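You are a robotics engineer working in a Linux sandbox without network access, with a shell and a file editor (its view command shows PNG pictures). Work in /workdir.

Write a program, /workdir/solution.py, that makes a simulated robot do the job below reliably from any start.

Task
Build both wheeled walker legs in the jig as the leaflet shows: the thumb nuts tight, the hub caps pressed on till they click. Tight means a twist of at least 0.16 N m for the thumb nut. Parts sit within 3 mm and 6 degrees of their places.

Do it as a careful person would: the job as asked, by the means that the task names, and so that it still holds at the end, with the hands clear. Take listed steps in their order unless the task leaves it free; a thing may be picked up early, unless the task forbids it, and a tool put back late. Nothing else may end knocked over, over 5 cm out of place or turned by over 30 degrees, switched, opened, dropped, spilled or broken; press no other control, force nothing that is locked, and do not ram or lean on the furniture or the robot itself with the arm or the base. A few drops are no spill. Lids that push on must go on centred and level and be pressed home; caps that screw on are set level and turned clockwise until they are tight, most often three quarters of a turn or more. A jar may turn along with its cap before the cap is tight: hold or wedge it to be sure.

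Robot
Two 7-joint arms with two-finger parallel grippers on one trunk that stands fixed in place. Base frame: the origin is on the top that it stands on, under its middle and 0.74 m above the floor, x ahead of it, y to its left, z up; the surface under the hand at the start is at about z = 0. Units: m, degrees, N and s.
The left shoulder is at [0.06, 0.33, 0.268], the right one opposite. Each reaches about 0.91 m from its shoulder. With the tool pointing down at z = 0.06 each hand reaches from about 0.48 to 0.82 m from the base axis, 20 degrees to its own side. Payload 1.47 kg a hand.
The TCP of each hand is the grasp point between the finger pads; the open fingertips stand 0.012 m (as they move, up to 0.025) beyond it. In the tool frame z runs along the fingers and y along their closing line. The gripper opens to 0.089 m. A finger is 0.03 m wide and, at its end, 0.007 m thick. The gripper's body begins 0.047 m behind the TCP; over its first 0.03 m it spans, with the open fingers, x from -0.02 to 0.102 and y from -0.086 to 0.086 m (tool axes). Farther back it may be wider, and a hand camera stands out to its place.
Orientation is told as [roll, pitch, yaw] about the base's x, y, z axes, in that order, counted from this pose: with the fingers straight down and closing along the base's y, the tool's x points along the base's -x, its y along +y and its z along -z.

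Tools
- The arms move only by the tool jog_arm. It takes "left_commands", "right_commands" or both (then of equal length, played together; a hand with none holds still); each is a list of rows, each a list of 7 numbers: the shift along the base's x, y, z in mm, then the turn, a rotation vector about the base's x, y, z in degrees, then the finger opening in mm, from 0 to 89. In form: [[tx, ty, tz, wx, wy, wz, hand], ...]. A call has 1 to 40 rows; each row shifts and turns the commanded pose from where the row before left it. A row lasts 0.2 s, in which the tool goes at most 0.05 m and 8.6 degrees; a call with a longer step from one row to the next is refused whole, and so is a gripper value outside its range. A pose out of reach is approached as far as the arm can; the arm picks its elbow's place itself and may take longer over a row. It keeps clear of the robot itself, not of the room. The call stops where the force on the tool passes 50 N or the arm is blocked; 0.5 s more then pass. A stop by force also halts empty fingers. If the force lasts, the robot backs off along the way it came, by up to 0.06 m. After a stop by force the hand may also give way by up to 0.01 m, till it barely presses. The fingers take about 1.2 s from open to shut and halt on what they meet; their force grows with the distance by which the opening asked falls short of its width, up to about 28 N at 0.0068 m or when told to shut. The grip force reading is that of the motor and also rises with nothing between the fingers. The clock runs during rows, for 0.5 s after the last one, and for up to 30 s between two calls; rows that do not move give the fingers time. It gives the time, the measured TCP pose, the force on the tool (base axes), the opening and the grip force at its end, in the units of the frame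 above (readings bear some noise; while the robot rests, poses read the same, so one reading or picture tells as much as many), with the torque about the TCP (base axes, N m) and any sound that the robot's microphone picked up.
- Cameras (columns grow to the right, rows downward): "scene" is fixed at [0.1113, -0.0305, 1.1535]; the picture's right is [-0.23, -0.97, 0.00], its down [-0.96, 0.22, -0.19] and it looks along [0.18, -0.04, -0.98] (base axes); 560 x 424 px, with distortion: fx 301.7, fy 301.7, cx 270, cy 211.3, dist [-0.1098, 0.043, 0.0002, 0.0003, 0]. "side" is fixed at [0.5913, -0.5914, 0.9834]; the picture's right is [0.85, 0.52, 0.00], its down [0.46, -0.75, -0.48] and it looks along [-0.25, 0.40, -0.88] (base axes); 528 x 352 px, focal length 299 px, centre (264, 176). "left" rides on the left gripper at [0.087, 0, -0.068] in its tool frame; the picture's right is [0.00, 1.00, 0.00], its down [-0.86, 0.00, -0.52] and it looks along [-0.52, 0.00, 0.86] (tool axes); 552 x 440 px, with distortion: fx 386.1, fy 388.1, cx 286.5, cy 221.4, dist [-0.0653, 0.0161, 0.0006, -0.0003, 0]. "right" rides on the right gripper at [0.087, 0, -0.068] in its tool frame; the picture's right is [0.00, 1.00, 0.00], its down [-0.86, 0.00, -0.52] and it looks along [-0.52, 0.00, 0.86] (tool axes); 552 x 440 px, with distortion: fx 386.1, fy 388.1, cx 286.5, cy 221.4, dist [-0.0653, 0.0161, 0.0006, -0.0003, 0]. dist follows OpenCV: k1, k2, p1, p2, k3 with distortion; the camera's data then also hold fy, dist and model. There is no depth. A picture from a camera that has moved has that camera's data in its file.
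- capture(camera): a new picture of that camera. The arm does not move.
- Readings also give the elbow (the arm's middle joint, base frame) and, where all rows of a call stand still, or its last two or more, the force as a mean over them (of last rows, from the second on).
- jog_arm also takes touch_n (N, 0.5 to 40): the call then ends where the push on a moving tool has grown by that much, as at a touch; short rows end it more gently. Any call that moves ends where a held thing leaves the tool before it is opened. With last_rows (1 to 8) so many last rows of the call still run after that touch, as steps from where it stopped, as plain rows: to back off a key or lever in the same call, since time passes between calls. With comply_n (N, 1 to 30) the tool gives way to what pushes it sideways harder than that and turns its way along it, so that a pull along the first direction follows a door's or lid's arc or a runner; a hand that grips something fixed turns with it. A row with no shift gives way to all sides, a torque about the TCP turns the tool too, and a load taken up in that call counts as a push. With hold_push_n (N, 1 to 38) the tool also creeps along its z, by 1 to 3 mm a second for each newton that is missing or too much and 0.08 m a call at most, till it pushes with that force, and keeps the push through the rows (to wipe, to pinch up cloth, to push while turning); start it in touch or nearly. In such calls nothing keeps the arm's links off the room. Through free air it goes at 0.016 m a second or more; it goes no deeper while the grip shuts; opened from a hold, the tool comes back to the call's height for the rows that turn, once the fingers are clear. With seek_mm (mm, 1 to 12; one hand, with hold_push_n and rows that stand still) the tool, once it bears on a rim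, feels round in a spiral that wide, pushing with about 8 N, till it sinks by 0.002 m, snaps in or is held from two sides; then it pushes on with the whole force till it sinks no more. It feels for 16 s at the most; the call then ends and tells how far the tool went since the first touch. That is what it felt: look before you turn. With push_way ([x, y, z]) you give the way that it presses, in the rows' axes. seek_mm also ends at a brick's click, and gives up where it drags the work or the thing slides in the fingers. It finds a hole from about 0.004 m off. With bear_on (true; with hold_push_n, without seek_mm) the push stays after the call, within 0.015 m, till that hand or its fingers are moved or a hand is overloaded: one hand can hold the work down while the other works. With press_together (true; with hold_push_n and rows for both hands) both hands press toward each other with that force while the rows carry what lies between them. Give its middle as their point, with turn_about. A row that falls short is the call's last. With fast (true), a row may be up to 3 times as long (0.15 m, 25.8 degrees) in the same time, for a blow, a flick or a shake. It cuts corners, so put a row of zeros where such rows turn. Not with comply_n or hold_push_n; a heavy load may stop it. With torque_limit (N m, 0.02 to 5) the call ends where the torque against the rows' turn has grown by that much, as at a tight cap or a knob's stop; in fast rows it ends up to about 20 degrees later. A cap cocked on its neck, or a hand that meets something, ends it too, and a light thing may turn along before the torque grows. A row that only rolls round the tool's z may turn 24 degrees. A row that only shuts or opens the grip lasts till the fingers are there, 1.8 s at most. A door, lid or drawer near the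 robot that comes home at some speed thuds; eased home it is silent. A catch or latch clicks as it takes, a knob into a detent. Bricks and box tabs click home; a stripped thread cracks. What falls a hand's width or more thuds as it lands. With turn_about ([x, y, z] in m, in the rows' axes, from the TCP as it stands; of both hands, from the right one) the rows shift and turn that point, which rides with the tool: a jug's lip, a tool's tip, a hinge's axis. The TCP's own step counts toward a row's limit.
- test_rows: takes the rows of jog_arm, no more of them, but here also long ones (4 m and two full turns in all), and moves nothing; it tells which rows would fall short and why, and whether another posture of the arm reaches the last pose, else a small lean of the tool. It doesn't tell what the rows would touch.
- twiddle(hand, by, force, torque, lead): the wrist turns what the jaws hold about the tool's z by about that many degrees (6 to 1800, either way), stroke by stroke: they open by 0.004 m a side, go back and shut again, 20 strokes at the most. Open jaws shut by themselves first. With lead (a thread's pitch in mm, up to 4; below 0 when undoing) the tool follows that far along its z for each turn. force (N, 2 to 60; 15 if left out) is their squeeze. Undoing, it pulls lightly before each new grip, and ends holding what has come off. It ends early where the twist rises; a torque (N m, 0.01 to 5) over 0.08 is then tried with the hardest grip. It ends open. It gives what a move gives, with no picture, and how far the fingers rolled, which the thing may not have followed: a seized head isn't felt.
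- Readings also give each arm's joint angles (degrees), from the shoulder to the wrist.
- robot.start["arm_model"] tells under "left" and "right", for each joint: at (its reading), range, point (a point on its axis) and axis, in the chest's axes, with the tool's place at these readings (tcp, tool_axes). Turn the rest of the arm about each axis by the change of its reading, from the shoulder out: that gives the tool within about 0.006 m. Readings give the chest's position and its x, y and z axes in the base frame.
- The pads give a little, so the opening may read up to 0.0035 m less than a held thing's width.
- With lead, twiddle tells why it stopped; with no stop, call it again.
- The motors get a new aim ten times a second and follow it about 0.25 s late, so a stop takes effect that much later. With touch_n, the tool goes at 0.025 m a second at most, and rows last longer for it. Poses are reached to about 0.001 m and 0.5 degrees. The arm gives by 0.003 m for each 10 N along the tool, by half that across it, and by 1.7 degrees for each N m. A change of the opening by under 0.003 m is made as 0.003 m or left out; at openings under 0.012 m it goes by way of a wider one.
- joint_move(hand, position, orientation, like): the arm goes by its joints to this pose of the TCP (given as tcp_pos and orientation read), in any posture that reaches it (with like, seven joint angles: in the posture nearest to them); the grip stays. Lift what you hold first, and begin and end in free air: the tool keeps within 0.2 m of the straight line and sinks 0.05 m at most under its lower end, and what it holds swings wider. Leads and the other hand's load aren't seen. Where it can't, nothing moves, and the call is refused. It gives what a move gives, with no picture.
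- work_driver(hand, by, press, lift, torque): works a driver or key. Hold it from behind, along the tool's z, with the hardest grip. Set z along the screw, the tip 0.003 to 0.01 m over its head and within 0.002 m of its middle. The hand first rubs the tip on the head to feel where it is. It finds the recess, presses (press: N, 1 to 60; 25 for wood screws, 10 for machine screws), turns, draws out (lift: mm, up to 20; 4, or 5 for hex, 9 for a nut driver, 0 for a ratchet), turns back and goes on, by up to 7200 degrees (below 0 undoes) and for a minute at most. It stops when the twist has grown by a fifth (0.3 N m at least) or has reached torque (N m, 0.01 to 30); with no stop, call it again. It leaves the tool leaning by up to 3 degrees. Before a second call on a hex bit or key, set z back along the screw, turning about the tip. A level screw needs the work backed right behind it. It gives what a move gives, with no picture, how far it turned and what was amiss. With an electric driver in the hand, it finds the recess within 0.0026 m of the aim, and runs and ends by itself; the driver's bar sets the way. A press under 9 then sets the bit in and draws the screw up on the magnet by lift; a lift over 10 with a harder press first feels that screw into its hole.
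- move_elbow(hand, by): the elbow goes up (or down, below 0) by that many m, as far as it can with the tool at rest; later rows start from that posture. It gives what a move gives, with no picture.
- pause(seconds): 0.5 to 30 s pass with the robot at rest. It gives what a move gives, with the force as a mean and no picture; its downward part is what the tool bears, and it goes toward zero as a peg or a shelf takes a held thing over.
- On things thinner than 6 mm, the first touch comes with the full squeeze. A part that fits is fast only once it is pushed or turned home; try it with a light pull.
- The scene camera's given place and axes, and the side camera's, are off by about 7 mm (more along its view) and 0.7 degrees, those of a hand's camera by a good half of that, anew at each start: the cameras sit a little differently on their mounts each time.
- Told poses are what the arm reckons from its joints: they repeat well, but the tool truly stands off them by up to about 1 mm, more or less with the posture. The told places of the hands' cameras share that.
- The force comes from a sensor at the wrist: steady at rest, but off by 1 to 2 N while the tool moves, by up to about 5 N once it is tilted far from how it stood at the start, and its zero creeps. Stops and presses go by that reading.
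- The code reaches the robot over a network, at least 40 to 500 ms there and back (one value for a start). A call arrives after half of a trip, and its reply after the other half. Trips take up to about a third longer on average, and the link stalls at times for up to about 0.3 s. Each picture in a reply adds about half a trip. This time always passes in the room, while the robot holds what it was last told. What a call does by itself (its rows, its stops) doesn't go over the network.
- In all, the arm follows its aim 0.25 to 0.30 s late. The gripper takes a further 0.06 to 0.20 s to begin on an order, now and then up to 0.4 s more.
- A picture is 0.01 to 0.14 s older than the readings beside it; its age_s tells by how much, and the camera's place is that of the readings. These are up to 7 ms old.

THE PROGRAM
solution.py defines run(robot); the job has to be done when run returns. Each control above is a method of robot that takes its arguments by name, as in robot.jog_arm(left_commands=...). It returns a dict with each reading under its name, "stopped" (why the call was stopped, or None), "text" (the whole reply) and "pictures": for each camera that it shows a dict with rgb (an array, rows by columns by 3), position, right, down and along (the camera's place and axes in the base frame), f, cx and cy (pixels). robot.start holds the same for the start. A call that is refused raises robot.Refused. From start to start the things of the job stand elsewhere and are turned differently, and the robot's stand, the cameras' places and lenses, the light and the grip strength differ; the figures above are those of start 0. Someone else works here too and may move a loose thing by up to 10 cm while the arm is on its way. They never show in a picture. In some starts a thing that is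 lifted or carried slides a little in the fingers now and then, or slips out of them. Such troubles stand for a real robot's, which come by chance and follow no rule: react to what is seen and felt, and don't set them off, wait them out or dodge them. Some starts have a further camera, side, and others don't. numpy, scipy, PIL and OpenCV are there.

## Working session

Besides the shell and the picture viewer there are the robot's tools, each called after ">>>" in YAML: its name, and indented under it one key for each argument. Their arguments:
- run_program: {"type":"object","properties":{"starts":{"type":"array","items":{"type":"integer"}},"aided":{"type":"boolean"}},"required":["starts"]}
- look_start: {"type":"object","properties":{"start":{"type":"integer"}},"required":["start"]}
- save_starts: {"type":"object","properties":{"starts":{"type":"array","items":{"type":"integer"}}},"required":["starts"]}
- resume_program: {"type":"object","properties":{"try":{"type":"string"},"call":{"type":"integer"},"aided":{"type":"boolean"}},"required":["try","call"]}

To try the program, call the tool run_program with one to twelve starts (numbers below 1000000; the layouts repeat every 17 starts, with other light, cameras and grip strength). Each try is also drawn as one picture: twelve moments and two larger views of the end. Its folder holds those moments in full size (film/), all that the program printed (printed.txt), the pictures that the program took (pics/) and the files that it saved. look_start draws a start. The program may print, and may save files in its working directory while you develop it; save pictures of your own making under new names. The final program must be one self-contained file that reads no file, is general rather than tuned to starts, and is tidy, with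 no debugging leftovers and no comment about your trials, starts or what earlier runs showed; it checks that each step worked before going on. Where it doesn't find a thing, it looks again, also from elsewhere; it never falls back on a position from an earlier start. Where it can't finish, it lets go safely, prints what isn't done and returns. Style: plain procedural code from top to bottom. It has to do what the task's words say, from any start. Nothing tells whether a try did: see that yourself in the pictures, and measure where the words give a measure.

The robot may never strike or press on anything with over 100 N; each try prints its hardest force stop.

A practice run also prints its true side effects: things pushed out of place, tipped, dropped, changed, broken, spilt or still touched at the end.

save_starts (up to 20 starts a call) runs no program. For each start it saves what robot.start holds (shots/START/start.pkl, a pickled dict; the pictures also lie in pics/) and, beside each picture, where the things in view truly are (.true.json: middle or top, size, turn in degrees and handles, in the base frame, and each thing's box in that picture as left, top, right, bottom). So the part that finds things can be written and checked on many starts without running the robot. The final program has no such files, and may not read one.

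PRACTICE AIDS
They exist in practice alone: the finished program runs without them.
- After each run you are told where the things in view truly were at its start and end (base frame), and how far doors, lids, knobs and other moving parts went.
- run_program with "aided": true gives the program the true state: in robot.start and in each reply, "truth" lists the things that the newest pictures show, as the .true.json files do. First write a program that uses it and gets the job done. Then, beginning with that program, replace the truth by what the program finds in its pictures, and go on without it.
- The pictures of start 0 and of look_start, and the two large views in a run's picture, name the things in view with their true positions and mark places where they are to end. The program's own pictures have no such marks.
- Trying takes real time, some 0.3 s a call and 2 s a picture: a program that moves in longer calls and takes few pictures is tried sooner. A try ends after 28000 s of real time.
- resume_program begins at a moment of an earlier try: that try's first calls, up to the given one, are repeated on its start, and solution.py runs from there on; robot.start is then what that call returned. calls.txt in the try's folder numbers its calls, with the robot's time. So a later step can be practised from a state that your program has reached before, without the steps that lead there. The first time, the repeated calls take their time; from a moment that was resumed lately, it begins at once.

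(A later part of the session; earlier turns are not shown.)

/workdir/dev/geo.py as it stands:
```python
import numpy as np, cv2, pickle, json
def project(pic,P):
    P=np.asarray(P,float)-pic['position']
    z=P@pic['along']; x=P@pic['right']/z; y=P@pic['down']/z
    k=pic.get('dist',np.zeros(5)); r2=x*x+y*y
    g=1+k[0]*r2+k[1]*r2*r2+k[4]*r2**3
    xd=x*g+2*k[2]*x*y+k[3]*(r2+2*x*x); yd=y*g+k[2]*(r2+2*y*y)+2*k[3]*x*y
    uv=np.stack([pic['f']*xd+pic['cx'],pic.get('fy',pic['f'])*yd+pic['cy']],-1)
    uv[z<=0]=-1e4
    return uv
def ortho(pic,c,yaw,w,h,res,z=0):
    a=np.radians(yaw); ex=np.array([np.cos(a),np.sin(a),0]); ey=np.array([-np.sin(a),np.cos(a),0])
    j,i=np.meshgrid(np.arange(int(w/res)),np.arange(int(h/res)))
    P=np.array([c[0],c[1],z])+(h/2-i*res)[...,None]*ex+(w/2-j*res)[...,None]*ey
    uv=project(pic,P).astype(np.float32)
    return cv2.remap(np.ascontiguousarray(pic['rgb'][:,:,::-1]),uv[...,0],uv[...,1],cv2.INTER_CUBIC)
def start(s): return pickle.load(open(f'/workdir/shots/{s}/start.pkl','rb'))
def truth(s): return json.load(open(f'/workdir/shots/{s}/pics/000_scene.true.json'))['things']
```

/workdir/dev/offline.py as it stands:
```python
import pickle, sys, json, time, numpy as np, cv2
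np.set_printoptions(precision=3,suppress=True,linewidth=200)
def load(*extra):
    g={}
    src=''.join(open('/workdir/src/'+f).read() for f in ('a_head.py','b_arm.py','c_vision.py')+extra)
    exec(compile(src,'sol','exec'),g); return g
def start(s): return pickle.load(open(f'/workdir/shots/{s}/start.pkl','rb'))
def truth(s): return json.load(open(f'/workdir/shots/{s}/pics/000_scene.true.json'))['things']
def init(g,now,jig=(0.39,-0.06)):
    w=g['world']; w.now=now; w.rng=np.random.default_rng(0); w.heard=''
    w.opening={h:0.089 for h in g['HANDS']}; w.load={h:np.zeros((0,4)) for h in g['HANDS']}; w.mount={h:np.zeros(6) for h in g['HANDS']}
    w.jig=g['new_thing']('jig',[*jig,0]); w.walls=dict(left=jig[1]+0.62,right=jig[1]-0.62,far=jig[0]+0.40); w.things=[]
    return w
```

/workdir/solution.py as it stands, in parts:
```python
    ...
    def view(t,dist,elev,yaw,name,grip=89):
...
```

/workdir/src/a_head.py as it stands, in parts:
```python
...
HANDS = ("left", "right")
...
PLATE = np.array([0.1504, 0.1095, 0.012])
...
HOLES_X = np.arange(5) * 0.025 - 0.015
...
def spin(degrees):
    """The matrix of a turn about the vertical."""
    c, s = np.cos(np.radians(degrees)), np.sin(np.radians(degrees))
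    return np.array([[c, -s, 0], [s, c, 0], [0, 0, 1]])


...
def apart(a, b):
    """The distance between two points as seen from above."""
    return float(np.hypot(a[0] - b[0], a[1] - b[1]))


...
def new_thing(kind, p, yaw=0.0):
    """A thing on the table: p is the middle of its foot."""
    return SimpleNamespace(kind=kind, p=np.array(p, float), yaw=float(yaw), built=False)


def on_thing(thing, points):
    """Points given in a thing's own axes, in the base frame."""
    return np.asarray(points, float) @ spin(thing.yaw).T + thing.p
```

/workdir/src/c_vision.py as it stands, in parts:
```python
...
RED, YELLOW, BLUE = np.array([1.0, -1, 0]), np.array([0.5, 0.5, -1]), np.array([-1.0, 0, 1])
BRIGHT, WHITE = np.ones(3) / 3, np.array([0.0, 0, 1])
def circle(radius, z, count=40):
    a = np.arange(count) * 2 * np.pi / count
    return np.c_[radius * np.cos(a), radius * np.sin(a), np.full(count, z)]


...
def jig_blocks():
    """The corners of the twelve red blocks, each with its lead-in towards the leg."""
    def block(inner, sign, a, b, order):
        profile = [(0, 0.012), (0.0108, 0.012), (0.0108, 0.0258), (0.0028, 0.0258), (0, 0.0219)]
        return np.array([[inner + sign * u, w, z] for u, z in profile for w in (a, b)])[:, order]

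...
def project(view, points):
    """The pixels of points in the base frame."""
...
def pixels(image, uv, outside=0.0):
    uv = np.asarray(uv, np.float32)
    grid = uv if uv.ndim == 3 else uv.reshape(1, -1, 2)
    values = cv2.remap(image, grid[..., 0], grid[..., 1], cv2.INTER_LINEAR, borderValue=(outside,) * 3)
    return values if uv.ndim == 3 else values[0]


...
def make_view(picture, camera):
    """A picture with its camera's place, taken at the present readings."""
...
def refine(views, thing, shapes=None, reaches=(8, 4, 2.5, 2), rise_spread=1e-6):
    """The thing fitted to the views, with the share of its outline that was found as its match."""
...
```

```bash
cd /workdir; cat > src/d_find.py <<'E'
# ---------------------------------------------------------------- spotting things in a picture

CELL = 0.0015


def ring_probes(inner, outer, tint, scale, count=12):
    return [(a[:2], b[:2], tint / scale) for a, b in zip(circle(inner, 0, count), circle(outer, 0, count))]


def border_probes(half_x, half_y, margin, tint, scale):
    probes = []
    for s in (-1, 1):
        probes += [((x, s * (half_y - margin)), (x, s * (half_y + margin)), tint / scale)
                   for x in np.linspace(margin - half_x, half_x - margin, 6)]
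        probes += [((s * (half_x - margin), y), (s * (half_x + margin), y), tint / scale)
                   for y in np.linspace(margin - half_y, half_y - margin, 4)]
    return probes


def leg_probes():
    holes = [((x, 0), (x + s * 0.009, 0), -BRIGHT / 0.5) for x in HOLES_X for s in (-1, 1)]
    return holes + [((x, s * 0.007), (x, s * 0.034), -BRIGHT / 0.3) for x in (-0.128, -0.102, 0.122) for s in (-1, 1)]


def jig_probes():
    middles = [block.mean(0)[:2] for block in jig_blocks()]
    blocks = [(m, (np.sign(m[0]) * 0.085, m[1]), RED / 0.35) for m in middles]
    return border_probes(*PLATE[:2], 0.014, -BLUE, 0.35) + 2 * blocks


# The height at which a thing is sought, its possible yaws, and pairs of points of which the first has more of a tint.
PROBES = {
    "jig": (0.020, np.arange(-16, 17, 2), jig_probes()),
    "board": (0.012, np.arange(0, 180, 5), border_probes(0.085, 0.0275, 0.009, -BLUE, 0.5)),
    "leg": (0.0266, np.arange(0, 360, 3), leg_probes()),
    "wheel": (0.025, [0], ring_probes(0.042, 0.056, -BRIGHT, 0.5, 24)),
    "cap": (0.022, [0], ring_probes(0.015, 0.040, BLUE, 0.5)),
    "nut": (0.011, [0], ring_probes(0.009, 0.022, YELLOW, 0.5) + ring_probes(0, 0.009, -BRIGHT, 0.4, 4)),
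    "bearing": (0.007, [0], ring_probes(0.0078, 0.0145, RED, 0.2) + ring_probes(0.0078, 0.003, RED, 0.2, 8)),
    "spacer": (0.012, [0], ring_probes(0.006, 0.014, WHITE, 0.2) + ring_probes(0.006, 0, WHITE, 0.4, 6)),
}


def in_plain_view(view, points):
    """Whether points are in the picture, near enough, not seen at a flat angle and not behind the robot."""
    rays = points - view.p
    distance = np.linalg.norm(rays, axis=-1)
    steep = (-rays[..., 2] > 0.55 * distance) & (rays @ view.R[:, 2] > 0.6 * distance)
    return steep & (pixels(view.clear, project(view, points)) > 0.99)


def spot(view, kind, foot=0.0, least=0.6, area=None):
    """Places in a picture that look like a kind of thing standing at a height, best first.

    area is the (lowest, highest) x and y of the thing's middle; else all that the camera sees is searched.
    """
    height, yaws, probes = PROBES[kind]
    margin = int(max(np.linalg.norm(point) for probe in probes for point in probe[:2]) / CELL) + 2
    if area is None:
        coarse = np.dstack([*np.mgrid[-0.3:1.0:0.02, -1.0:1.0:0.02], np.full((65, 100), foot + height)])
        seen = coarse[in_plain_view(view, coarse)][:, :2]
        if not len(seen):
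            return []
        area = seen.min(0) - 0.02, seen.max(0) + 0.02
    xs, ys = (low + CELL * np.arange(-margin, margin + (high - low) / CELL) for low, high in zip(*area))
    points = np.dstack([*np.meshgrid(xs, ys, indexing="ij"), np.full((len(xs), len(ys)), foot + height)])
    log = np.log(pixels(view.rgb, project(view, points)) + 4)
    plain = in_plain_view(view, points)
    tints = {tuple(tint): np.where(plain, log @ tint, np.nan).astype(np.float32) for _, _, tint in probes}

    def shifted(tint, point, yaw):
        i, j = margin + np.round(spin(yaw)[:2, :2] @ point / CELL).astype(int)
        return tints[tuple(tint)][i:i + len(xs) - 2 * margin, j:j + len(ys) - 2 * margin]

    best = np.zeros((len(xs) - 2 * margin, len(ys) - 2 * margin), np.float32)
    best_yaw = best.copy()
    for yaw in yaws:
        total, count = np.zeros_like(best), np.zeros_like(best)
        for inside, outside, tint in probes:
            contrast = np.clip(shifted(tint, inside, yaw) - shifted(tint, outside, yaw), -1, 1)
            known = contrast == contrast
            np.add(total, contrast, out=total, where=known)
            count += known
        score = cv2.GaussianBlur(total / np.maximum(count, (0.4 if kind == "jig" else 0.8) * len(probes)), (0, 0), 0.7)
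        best_yaw[score > best], best = yaw, np.maximum(best, score)
    things = []
    while best.max() > least and len(things) < 6:
        i, j = np.unravel_index(np.argmax(best), best.shape)
        things.append(new_thing(kind, (xs[i + margin], ys[j + margin], foot), best_yaw[i, j]))
        things[-1].score = float(best[i, j])
        cv2.circle(best, (int(j), int(i)), int(0.6 * margin), 0, -1)
    return things


E
cat > dev/t13.py <<'E'
from offline import *
import glob
g=load('d_find.py'); globals().update(g)
def alltruth(s):
    T={}
    for f in glob.glob(f'/workdir/shots/{s}/pics/*.true.json'):
        for t in json.load(open(f))['things']: T[(t['name'],tuple(t['centre']))]=t
    return list(T.values())
if __name__=='__main__':
  for s in range(17):
    st=start(s); T=alltruth(s); L=[t for t in T if 'leaflet' in t['name']][0]
    w=init(g,st); print(s,'leaflet',np.round(np.array(L['centre'][:2])-[0.29,0],3),L['yaw'])
    for cam,pic in st['pictures'].items():
        t0=time.time(); v=make_view(pic,cam); c=spot(v,'jig',least=0.4,area=([0.1,-0.4],[0.6,0.4])); t1=time.time()
        o=''
        for k in c[:2]:
            o+=f" | {k.p[:2]} {k.yaw:.0f} s{k.score:.2f}"
            if cam in HANDS:
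                r=refine([v],k,reaches=(12,8,4,2.5,2),rise_spread=0.006); o+=f" -> {r.p} {r.yaw:.1f} seen{r.seen:.2f} m{r.match:.2f}"
        print('   ',cam,f'{t1-t0:.1f}s',o)
E
cd dev; python3 t13.py
```

```text
0 leaflet [ 0.389 -0.16 ] -90.0
    scene 0.4s  | [ 0.392 -0.148] 0 s1.00
    right 0.3s  | [ 0.378 -0.169] 4 s0.74 -> [ 0.385 -0.16   0.001] 0.3 seen0.26 m0.96 | [ 0.375 -0.298] -4 s0.42 -> [ 0.387 -0.302 -0.001] 0.1 seen0.50 m0.47
    left 0.3s  | [ 0.389 -0.154] -2 s1.00 -> [ 0.391 -0.159 -0.001] 0.1 seen0.51 m0.99 | [ 0.409 -0.333] 14 s0.48 -> [ 0.394 -0.305 -0.003] 0.7 seen0.26 m0.90
    side 0.3s  | [ 0.389 -0.165] 0 s1.00 | [ 0.135 -0.201] 8 s0.54
1 leaflet [ 0.389 -0.06 ] -90.0
    scene 0.3s 
    right 0.3s  | [ 0.381 -0.084] 4 s0.74 -> [ 0.389 -0.062 -0.006] -0.0 seen0.23 m0.95 | [ 0.29 -0.4 ] -6 s0.48 -> [ 0.286 -0.399  0.015] -4.4 seen0.50 m0.21
    left 0.3s  | [ 0.392 -0.062] 2 s1.00 -> [ 0.394 -0.058 -0.007] -0.1 seen0.49 m0.97 | [ 0.51  -0.059] 0 s0.49 -> [ 0.508 -0.058 -0.007] -0.1 seen0.51 m0.12
    side 0.3s  | [ 0.384 -0.07 ] 0 s0.94 | [0.31  0.326] 0 s0.50
2 leaflet [ 0.382 -0.191] -89.0
    scene 0.3s  | [ 0.397 -0.113] 0 s1.00 | [ 0.388 -0.255] -2 s0.52
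    right 0.3s  | [ 0.392 -0.111] 0 s0.85 -> [ 0.389 -0.11   0.002] 0.3 seen0.29 m0.98 | [ 0.389 -0.25 ] 0 s0.42 -> [ 0.39  -0.254  0.002] 0.3 seen0.61 m0.44
    left 0.3s  | [ 0.387 -0.105] 0 s1.00 -> [ 0.388 -0.105  0.   ] 0.4 seen0.51 m1.00 | [ 0.409 -0.279] 14 s0.40 -> [ 0.392 -0.252 -0.004] 1.1 seen0.50 m0.46
    side 0.3s  | [ 0.385 -0.115] 0 s0.97 | [0.258 0.226] 16 s0.54
3 leaflet [0.318 0.002] -88.0
    scene 0.3s 
    right 0.3s  | [ 0.336 -0.021] 4 s0.74 -> [ 0.338 -0.013  0.006] -0.1 seen0.26 m0.94 | [ 0.592 -0.016] -4 s0.54 -> [ 0.595 -0.004 -0.02 ] -3.0 seen0.30 m0.31
    left 0.3s  | [ 0.339 -0.009] 0 s1.00 -> [ 0.339 -0.009 -0.003] -0.1 seen0.50 m0.99 | [ 0.352 -0.18 ] 12 s0.44 -> [ 0.341 -0.155 -0.006] 0.3 seen0.47 m0.50
    side 0.3s  | [ 0.345 -0.009] 0 s0.99 | [0.521 0.001] 0 s0.42
4 leaflet [ 0.339 -0.11 ] -90.0
    scene 0.3s  | [ 0.33  -0.119] 0 s1.00 | [ 0.327 -0.262] 0 s0.45
    right 0.3s  | [ 0.208 -0.396] -2 s0.42 -> [ 0.207 -0.393 -0.01 ] -3.7 seen0.49 m0.11 | [ 0.466 -0.103] 14 s0.41 -> [ 0.464 -0.105  0.007] 13.9 seen0.13 m0.25
    left 0.3s  | [ 0.346 -0.105] 0 s1.00 -> [ 0.346 -0.107 -0.007] 0.4 seen0.49 m0.98 | [ 0.369 -0.28 ] 16 s0.45 -> [ 0.349 -0.254 -0.01 ] 1.2 seen0.34 m0.67
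    side 0.3s  | [ 0.336 -0.112] 0 s0.97 | [0.223 0.22 ] 10 s0.48
5 leaflet [ 0.325 -0.01 ] -92.0
    scene 0.3s  | [0.342 0.005] 2 s1.00 | [0.591 0.011] 2 s0.49
    right 0.2s 
    left 0.3s  | [ 0.346 -0.015] 0 s1.00 -> [ 0.343 -0.014  0.001] 0.0 seen0.49 m0.96 | [0.363 0.158] -14 s0.48 -> [0.344 0.131 0.   ] -0.3 seen0.33 m0.67
    side 0.3s  | [ 0.352 -0.016] 0 s0.97 | [ 0.6   -0.045] -14 s0.49
6 leaflet [ 0.339 -0.115] -91.0
    scene 0.3s  | [ 0.33  -0.097] 0 s1.00 | [ 0.321 -0.231] -4 s0.53
    right 0.2s  | [ 0.22  -0.384] -10 s0.41 -> [ 0.218 -0.399 -0.001] -5.8 seen0.48 m0.07
    left 0.2s  | [ 0.337 -0.112] 0 s1.00 -> [ 0.335 -0.112  0.006] 0.2 seen0.49 m0.98 | [ 0.358 -0.288] 16 s0.46 -> [ 0.336 -0.257  0.005] 0.3 seen0.24 m0.95
    side 0.3s  | [ 0.343 -0.112] 0 s0.98 | [0.25  0.236] 8 s0.44
7 leaflet [ 0.374 -0.015] -93.0
    scene 0.3s  | [ 0.391 -0.061] 0 s1.00 | [ 0.406 -0.378] -8 s0.45
    right 0.3s  | [ 0.406 -0.321] -12 s0.51 -> [ 0.408 -0.316 -0.005] -12.4 seen0.50 m0.10
    left 0.2s  | [ 0.391 -0.056] -2 s1.00 -> [ 0.39  -0.062 -0.002] 0.3 seen0.48 m0.98 | [0.404 0.107] -12 s0.46 -> [ 0.39   0.083 -0.   ] -0.0 seen0.48 m0.48
8 leaflet [ 0.388 -0.078] -89.0
    scene 0.3s  | [ 0.391 -0.056] 0 s1.00
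    right 0.2s  | [ 0.319 -0.351] 4 s0.70 -> [ 0.308 -0.353  0.026] 4.0 seen0.40 m0.21 | [ 0.562 -0.259] 14 s0.44 -> [ 0.582 -0.276 -0.014] 5.6 seen0.53 m0.06
    left 0.3s  | [ 0.387 -0.059] 0 s1.00 -> [ 0.392 -0.059 -0.004] -0.5 seen0.51 m0.99 | [ 0.588 -0.34 ] 4 s0.48 -> [ 0.587 -0.352 -0.014] 5.3 seen0.32 m0.18
    side 0.3s  | [ 0.392 -0.052] 0 s1.00 | [0.398 0.093] 0 s0.53
9 leaflet [0.336 0.032] -92.0
    scene 0.3s  | [ 0.253 -0.391] 12 s0.54
    right 0.3s  | [ 0.245 -0.4  ] 14 s0.57 -> [ 0.246 -0.399  0.009] 12.1 seen0.49 m0.14 | [ 0.238 -0.259] -14 s0.44 -> [ 0.238 -0.263 -0.031] -6.0 seen0.49 m0.11
    left 0.3s  | [ 0.339 -0.016] 0 s1.00 -> [ 0.336 -0.015 -0.001] -0.3 seen0.49 m0.99 | [ 0.427 -0.154] -16 s0.52 -> [ 0.422 -0.163  0.004] -12.3 seen0.49 m0.07
    side 0.3s  | [ 0.343 -0.021] 0 s0.98 | [0.274 0.369] -6 s0.50
10 leaflet [0.218 0.08 ] -87.0
    scene 0.3s  | [0.253 0.089] 0 s1.00 | [0.438 0.344] -12 s0.50
    right 0.3s  | [0.231 0.081] 4 s0.62 -> [ 0.236  0.093 -0.001] 0.3 seen0.25 m0.99 | [0.477 0.09 ] 8 s0.53 -> [ 0.488  0.094 -0.012] 6.2 seen0.44 m0.10
    left 0.3s  | [0.238 0.089] 0 s1.00 -> [ 0.237  0.089 -0.001] 0.1 seen0.49 m0.98 | [0.231 0.203] 12 s0.50 -> [0.236 0.232 0.002] 0.4 seen0.45 m0.52
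    side 0.3s  | [0.245 0.083] 0 s0.98 | [ 0.244 -0.058] 0 s0.61
11 leaflet [ 0.334 -0.066] -92.0
    scene 0.3s  | [ 0.351 -0.015] 0 s1.00 | [ 0.103 -0.009] -2 s0.72
    right 0.3s 
    left 0.3s  | [ 0.342 -0.009] 0 s1.00 -> [ 0.341 -0.009 -0.003] 0.0 seen0.50 m1.00 | [ 0.333 -0.126] -10 s0.49 -> [ 0.346 -0.139 -0.026] -6.7 seen0.50 m0.24
    side 0.3s  | [ 0.348 -0.016] 0 s0.98 | [ 0.589 -0.04 ] -10 s0.44
12 leaflet [ 0.377 -0.144] -88.0
    scene 0.3s 
    right 0.3s  | [ 0.382 -0.181] 6 s0.60 -> [ 0.381 -0.164  0.007] 0.3 seen0.21 m0.94 | [ 0.496 -0.174] 4 s0.45 -> [ 0.503 -0.181  0.018] 2.6 seen0.23 m0.16
    left 0.3s  | [ 0.382 -0.163] 0 s1.00 -> [ 0.384 -0.163  0.002] -0.1 seen0.49 m0.96 | [ 0.406 -0.337] 16 s0.47 -> [ 0.385 -0.309  0.   ] 0.2 seen0.24 m0.95
    side 0.3s  | [ 0.403 -0.163] 0 s1.00 | [ 0.16  -0.163] 0 s0.49
13 leaflet [ 0.328 -0.054] -93.0
    scene 0.3s  | [ 0.346 -0.048] 0 s0.99 | [0.235 0.248] -8 s0.53
    right 0.3s 
    left 0.2s  | [ 0.337 -0.058] 0 s1.00 -> [ 0.336 -0.058  0.009] -0.3 seen0.49 m0.97 | [0.358 0.116] -14 s0.50 -> [0.337 0.086 0.009] -0.5 seen0.28 m0.83
    side 0.3s  | [ 0.343 -0.056] 0 s1.00 | [0.484 0.27 ] 0 s0.52
14 leaflet [ 0.378 -0.117] -92.0
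    scene 0.2s 
    right 0.2s  | [ 0.281 -0.4  ] -16 s0.50 -> [ 0.28  -0.398  0.012] -17.6 seen0.45 m0.07 | [ 0.313 -0.288] -12 s0.42 -> [ 0.303 -0.3    0.004] -8.5 seen0.26 m0.08
    left 0.3s  | [ 0.385 -0.066] 0 s1.00 -> [ 0.388 -0.065  0.001] -0.1 seen0.51 m1.00 | [0.308 0.252] -6 s0.46 -> [ 0.306  0.257 -0.005] -5.0 seen0.24 m0.19
    side 0.3s  | [ 0.389 -0.056] 0 s1.00 | [0.366 0.116] 16 s0.48
15 leaflet [ 0.389 -0.16 ] -90.0
    scene 0.2s 
    right 0.3s  | [ 0.395 -0.165] 0 s1.00 -> [ 0.389 -0.161  0.004] -0.2 seen0.34 m0.98 | [ 0.375 -0.283] -8 s0.44 -> [ 0.379 -0.278  0.   ] -10.9 seen0.55 m0.18
    left 0.2s  | [ 0.389 -0.162] 0 s1.00 -> [ 0.387 -0.161  0.003] -0.2 seen0.50 m0.99 | [ 0.416 -0.342] 16 s0.47 -> [ 0.388 -0.308  0.001] 0.2 seen0.25 m0.92
    side 0.3s  | [ 0.389 -0.154] 0 s0.96 | [0.295 0.218] -6 s0.55
16 leaflet [ 0.371 -0.033] -86.0
    scene 0.2s 
    right 0.2s 
    left 0.3s  | [ 0.385 -0.062] 0 s1.00 -> [ 0.387 -0.062 -0.005] 0.2 seen0.51 m0.99
    side 0.3s  | [ 0.397 -0.058] 0 s1.00 | [0.388 0.101] 8 s0.54
```

```bash
cd /workdir
cat > dev/t14.py <<'E'
from t13 import *
import geo
ims=[]
for s in (0,2,5,9,10,11):
    st=start(s); w=init(g,st)
    v=make_view(st['pictures']['left'],'left'); j=refine([v],spot(v,'jig',area=([0.1,-0.4],[0.6,0.4]))[0],reaches=(12,8,4,2.5,2),rise_spread=0.006)
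    row=[]
    for cam in ('scene','right'):
        im=geo.ortho(st['pictures'][cam],j.p[:2],0,1.5,1.1,0.003)
        im=(255*(im/255.)**0.8).astype(np.uint8)
        for y in (-0.625,0.625): cv2.line(im,(int((0.75-y)/0.003),0),(int((0.75-y)/0.003),400),(0,255,0),1)
        for x in (0.425,-0.425): cv2.line(im,(0,int((0.55-x)/0.003)),(500,int((0.55-x)/0.003)),(0,255,0),1)
        row.append(im)
    ims.append(np.vstack(row))
cv2.imwrite('../pics/m0.png',np.vstack([np.hstack(ims[:3]),np.hstack(ims[3:])]))
E
cd dev; python3 t14.py
```

```text
(no output)
```

View /workdir/pics/m0.png

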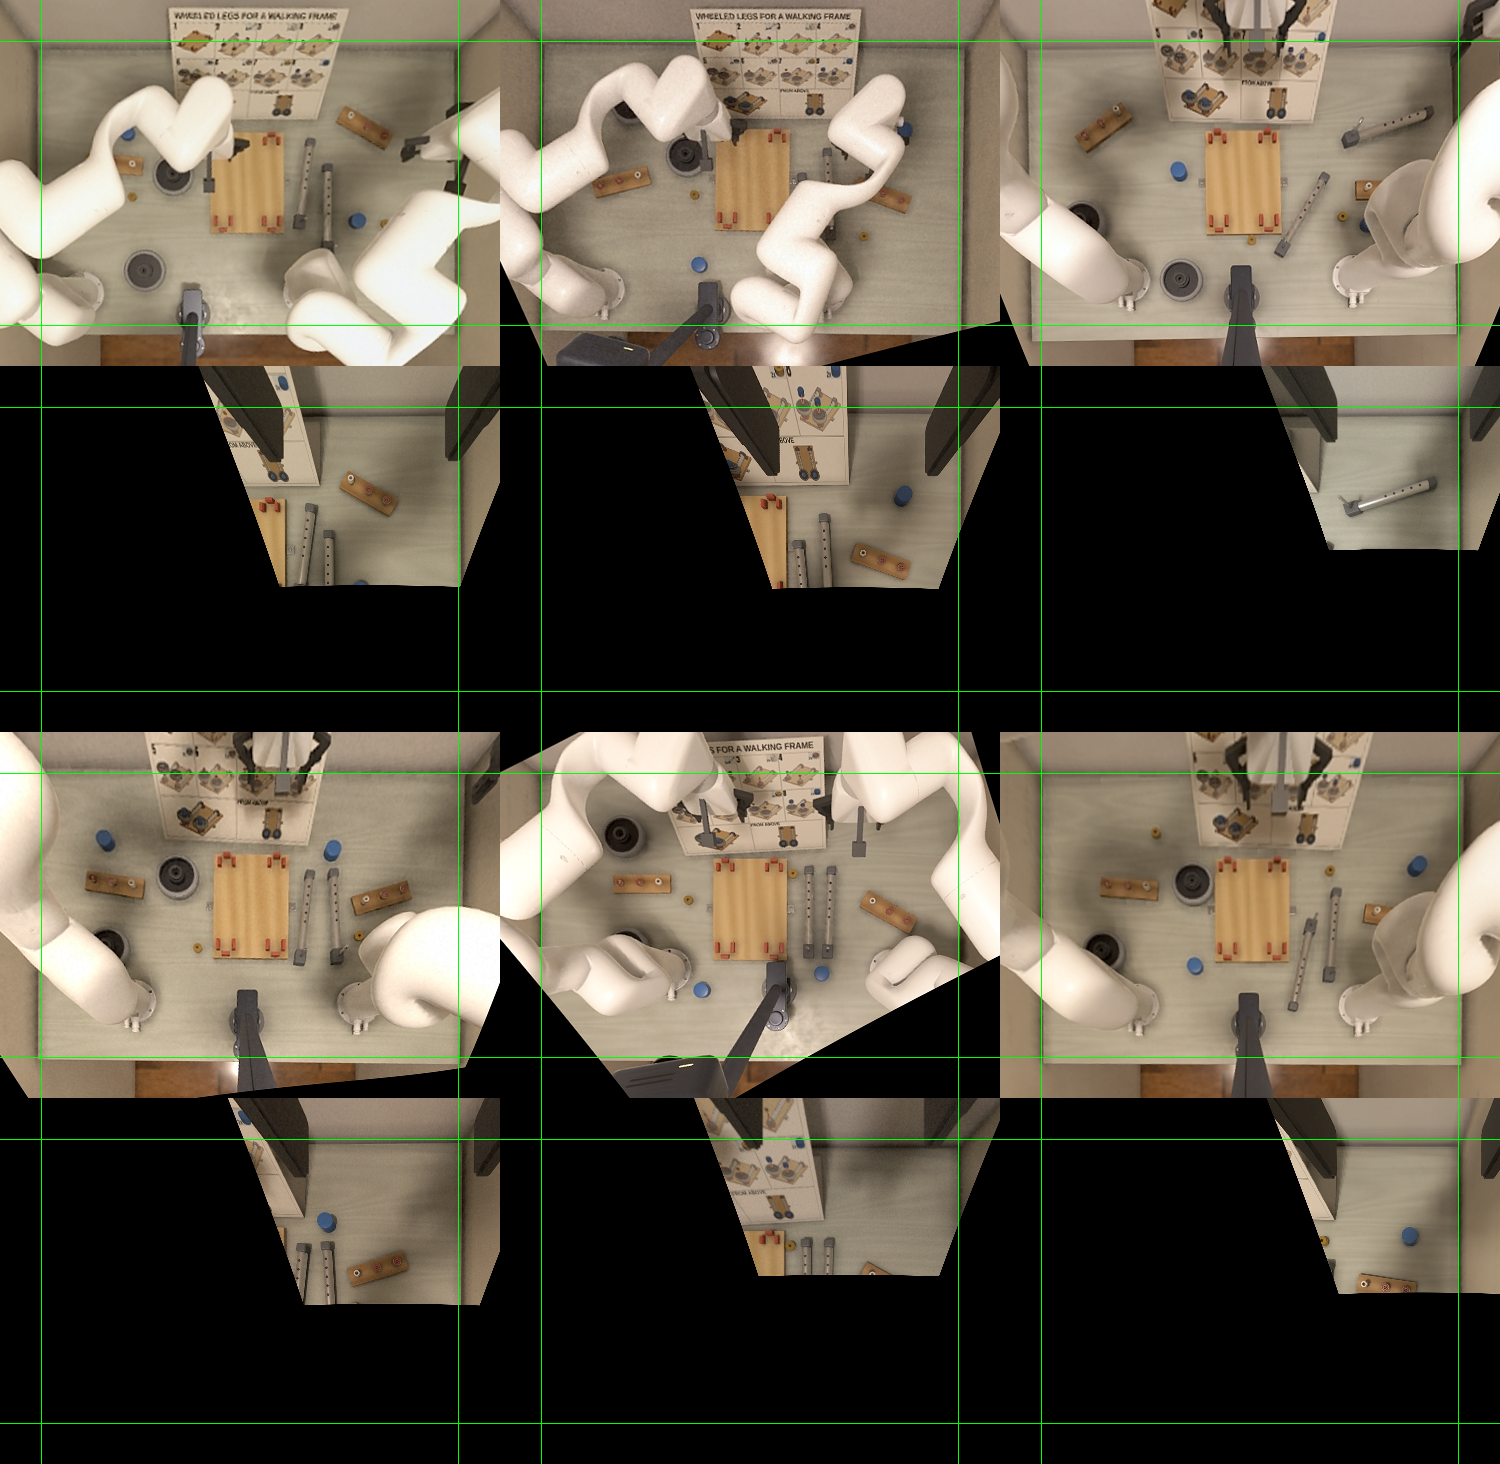

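```bash
cd /workdir
cat > dev/t15.py <<'E'
from t13 import *
for s in range(17):
    st=start(s); w=init(g,st); T=alltruth(s); L=[t for t in T if 'leaflet' in t['name']][0]
    views=[make_view(st['pictures'][h],h) for h in HANDS]
    v=views[0]; j=refine([v],spot(v,'jig',area=([0.1,-0.4],[0.6,0.4]))[0],reaches=(12,8,4,2.5,2),rise_spread=0.006)
    sheet=np.array([[0,-0.21,0.003],[0,0.21,0.003],[0.186,-0.21,0.265],[0.186,0.21,0.265]])
    res=[]
    t0=time.time()
    for dy in np.arange(-0.09,0.1,0.02):
      for dx in (0.17,0.19):
        k=new_thing('leg',on_thing(j,(dx,dy,0)))
        r=refine(views[:1],k,[(sheet,None)],reaches=(14,8,4,2.5))
        res.append((r.match*r.seen,r))
    res.sort(key=lambda a:-a[0]); r=res[0][1]
    print(s,f'{time.time()-t0:.1f}s truth',np.round(np.array(L['centre'][:2])-j.p[:2]-[0.0965,0],3),L['yaw']+90,'fit',r.p[:2]-j.p[:2],round(r.yaw,1),round(r.match,2),round(r.seen,2), L['size'])
E
cd dev; python3 t15.py
```

```text
0 0.1s truth [ 0.192 -0.001] 0.0 fit [ 0.195 -0.005] -0.0 0.84 0.32 [0.42, 0.193, 0.265]
1 0.1s truth [ 0.189 -0.002] 0.0 fit [0.193 0.003] -0.0 0.78 0.38 [0.42, 0.193, 0.265]
2 0.1s truth [ 0.188 -0.086] 1.0 fit [ 0.188 -0.086] 1.2 0.85 0.38 [0.42, 0.193, 0.265]
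3 0.1s truth [0.173 0.011] 2.0 fit [0.173 0.013] 1.4 0.82 0.37 [0.42, 0.193, 0.265]
4 0.1s truth [ 0.186 -0.003] 0.0 fit [0.193 0.005] 0.4 0.79 0.4 [0.42, 0.193, 0.265]
5 0.1s truth [0.175 0.004] -2.0 fit [ 0.18  -0.003] -1.7 0.72 0.38 [0.42, 0.193, 0.265]
6 0.1s truth [ 0.197 -0.003] -1.0 fit [0.195 0.089] -0.4 0.54 0.42 [0.42, 0.193, 0.265]
7 0.1s truth [0.177 0.047] -3.0 fit [0.178 0.055] -2.8 0.76 0.38 [0.42, 0.193, 0.265]
8 0.1s truth [ 0.189 -0.019] 1.0 fit [ 0.194 -0.025] 0.8 0.97 0.26 [0.42, 0.193, 0.265]
9 0.1s truth [0.193 0.047] -2.0 fit [0.191 0.041] -2.3 0.84 0.26 [0.42, 0.193, 0.265]
10 0.1s truth [ 0.174 -0.009] 3.0 fit [ 0.173 -0.019] 3.4 0.68 0.49 [0.42, 0.193, 0.265]
11 0.1s truth [ 0.186 -0.057] -2.0 fit [ 0.189 -0.057] -1.7 0.83 0.35 [0.42, 0.193, 0.265]
12 0.1s truth [0.186 0.019] 2.0 fit [0.183 0.005] 2.1 0.82 0.32 [0.42, 0.193, 0.265]
13 0.1s truth [0.185 0.004] -3.0 fit [0.183 0.015] -2.8 0.88 0.28 [0.42, 0.193, 0.265]
14 0.1s truth [ 0.183 -0.052] -2.0 fit [ 0.183 -0.06 ] -2.1 0.85 0.38 [0.42, 0.193, 0.265]
15 0.1s truth [0.196 0.001] 0.0 fit [ 0.194 -0.005] -0.2 0.91 0.28 [0.42, 0.193, 0.265]
16 0.1s truth [0.177 0.029] 4.0 fit [0.176 0.025] 4.0 0.82 0.38 [0.42, 0.193, 0.265]
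```

```bash
cd /workdir; cat > dev/t16.py <<'E'
from t13 import *
NAME={'walker leg':'leg','spacer':'spacer','ball bearing':'bearing','walker wheel':'wheel','thumb nut':'nut','hub cap':'cap','left parts board':'board','right parts board':'board'}
if __name__=='__main__':
  rows=[]
  for s in range(17):
    st=start(s); w=init(g,st); T=[t for t in alltruth(s) if t['name'] in NAME]
    L=[t for t in alltruth(s) if 'leaflet' in t['name']][0]['centre']
    for h in HANDS:
        v=make_view(st['pictures'][h],h)
        for kind in ('board','leg','wheel','cap','nut','bearing','spacer'):
            foot=0.02 if kind in('bearing','spacer') else 0
            t0=time.time(); c=spot(v,kind,foot,least=0.5); dt=time.time()-t0
            mine=[t for t in T if NAME[t['name']]==kind]
            for k in c:
                if k.p[0]>L[0]-0.1 and abs(k.p[1]-L[1])<0.23: continue
                d=min(apart(k.p,t['centre']) for t in mine)
                r=refine([v],k,rise_spread=0.003) if kind in LOOKS else None
                rows.append((kind,d<0.02,k.score,r.match if r else 0,r.seen if r else 0,s,h,d,dt,k.p))
            for t in mine:
                if in_plain_view(v,np.array([t['centre']]))[0] and not any(apart(k.p,t['centre'])<0.02 for k in c):
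                    print('missed',s,h,kind,t['centre'],project(v,np.array(t['centre'])).round())
  for kind in ('board','leg','wheel','cap','nut','bearing','spacer'):
    for ok in (True,False):
        R=sorted([r for r in rows if r[0]==kind and r[1]==ok],key=lambda r:r[2]*(1 if ok else -1))
        print(kind,ok,len(R),'t%.1f'%np.mean([r[8] for r in R] or [0]),' '.join(f"{r[2]:.2f}/{r[3]:.2f}({r[5]}{r[6][0]})" for r in R[:14]))
E
cd dev; python3 t16.py
```

```text
missed 10 right spacer [0.261, -0.272, 0.026] [202.   3.]
missed 12 right leg [0.378, -0.403, 0.045] [398.  75.]
missed 13 right leg [0.33, -0.3, 0.045] [502.  91.]
missed 16 left leg [0.568, -0.411, 0.045] [  8. 253.]
board True 16 t0.3 0.56/0.00(0l) 0.67/0.00(8l) 0.77/0.00(11r) 0.97/0.00(8r) 0.99/0.00(7r) 1.00/0.00(13r) 1.00/0.00(16r) 1.00/0.00(0r) 1.00/0.00(14r) 1.00/0.00(9r) 1.00/0.00(3r) 1.00/0.00(12r) 1.00/0.00(4r) 1.00/0.00(6r)
board False 76 t0.2 1.00/0.00(15r) 0.70/0.00(1r) 0.69/0.00(15l) 0.68/0.00(11l) 0.68/0.00(3l) 0.68/0.00(12r) 0.66/0.00(10l) 0.64/0.00(3l) 0.64/0.00(11l) 0.63/0.00(7l) 0.63/0.00(13l) 0.63/0.00(0r) 0.63/0.00(12l) 0.62/0.00(15l)
leg True 21 t0.6 0.59/1.00(9r) 0.62/1.00(14r) 0.76/1.00(2r) 0.84/0.99(13r) 0.85/1.00(3l) 0.85/1.00(0r) 0.91/0.89(3r) 0.92/1.00(0r) 0.92/1.00(16l) 0.92/1.00(15r) 0.93/1.00(9r) 0.93/1.00(12r) 0.93/1.00(4r) 0.93/1.00(2r)
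leg False 77 t0.5 0.84/0.79(13r) 0.80/0.85(1r) 0.76/0.44(11l) 0.75/0.88(2r) 0.74/0.44(10l) 0.74/0.30(16l) 0.69/0.30(3l) 0.69/0.23(8l) 0.69/0.60(0r) 0.69/0.53(2r) 0.68/0.88(9r) 0.68/0.28(15l) 0.68/0.44(1l) 0.67/0.45(8l)
wheel True 11 t0.0 0.59/1.00(6l) 0.68/0.91(2l) 0.87/1.00(4l) 0.90/1.00(11l) 1.00/0.48(12l) 1.00/0.42(15l) 1.00/1.00(0l) 1.00/1.00(2l) 1.00/1.00(3l) 1.00/0.47(8l) 1.00/0.62(16l)
wheel False 7 t0.1 0.54/0.17(9r) 0.53/0.10(6r) 0.53/0.10(15r) 0.52/0.21(7l) 0.52/0.21(15r) 0.51/0.09(12l) 0.50/0.25(0r)
cap True 25 t0.0 0.50/0.48(14r) 0.52/0.93(6l) 0.53/0.95(15l) 0.54/0.97(0l) 0.56/0.48(8r) 0.57/0.97(7l) 0.58/1.00(7r) 0.60/0.96(9r) 0.69/0.95(0l) 0.73/1.00(15r) 0.83/0.95(15l) 0.83/0.95(6l) 1.00/0.93(12r) 1.00/0.95(0l)
cap False 23 t0.0 0.82/0.98(7l) 0.73/1.00(8l) 0.61/0.31(10l) 0.61/0.17(10l) 0.59/0.19(14l) 0.59/0.23(12r) 0.57/0.25(2l) 0.56/0.40(9l) 0.55/0.16(11l) 0.55/0.10(15l) 0.55/0.12(10r) 0.54/0.24(2l) 0.54/0.18(7l) 0.53/0.19(14l)
nut True 24 t0.0 0.51/0.44(12r) 0.55/0.84(3r) 0.56/0.75(16r) 0.57/0.85(4r) 0.58/1.00(1r) 0.64/0.14(3l) 0.65/0.71(3l) 0.66/0.39(15r) 0.66/0.84(11r) 0.98/1.00(2l) 0.99/0.88(15r) 1.00/0.98(14l) 1.00/0.89(10l) 1.00/0.95(7r)
nut False 71 t0.0 0.68/0.32(0l) 0.66/0.34(14l) 0.66/0.23(8l) 0.63/0.09(11r) 0.63/0.28(8l) 0.61/0.22(15l) 0.61/0.18(0l) 0.61/0.22(13r) 0.60/0.29(6l) 0.60/0.18(16r) 0.60/0.19(7r) 0.59/0.33(2l) 0.59/0.30(16l) 0.59/0.27(7l)
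bearing True 30 t0.0 0.63/1.00(11r) 0.76/1.00(11r) 0.77/0.96(14r) 0.79/0.98(14r) 0.84/1.00(6r) 0.85/0.53(15r) 0.86/0.81(13r) 0.87/1.00(6r) 0.88/0.97(4r) 0.88/0.50(1r) 0.89/0.80(16r) 0.89/0.88(2r) 0.89/0.88(9r) 0.89/0.66(13r)
bearing False 12 t0.0 0.69/0.21(2l) 0.66/0.21(14l) 0.58/0.23(0l) 0.56/0.16(8l) 0.56/0.25(10l) 0.54/0.25(14l) 0.53/0.24(8l) 0.53/0.23(8l) 0.52/0.25(14l) 0.51/0.24(8r) 0.51/0.14(12l) 0.50/0.23(3l)
spacer True 19 t0.0 0.91/1.00(11r) 0.95/1.00(14r) 0.95/1.00(9r) 0.95/0.98(6r) 0.96/1.00(8r) 0.96/1.00(12l) 0.96/1.00(8l) 0.96/1.00(4r) 0.97/1.00(0l) 0.97/1.00(16r) 0.97/0.97(12r) 0.97/1.00(2r) 0.97/1.00(7r) 0.97/1.00(14l)
spacer False 104 t0.0 0.86/0.38(12l) 0.82/0.50(15r) 0.80/0.46(12r) 0.79/0.37(12r) 0.79/0.47(15r) 0.78/0.24(6r) 0.78/0.38(0r) 0.76/0.21(15r) 0.76/0.36(12r) 0.75/0.45(15r) 0.74/0.29(3r) 0.74/0.32(15r) 0.73/0.28(2r) 0.73/0.33(3r)
```

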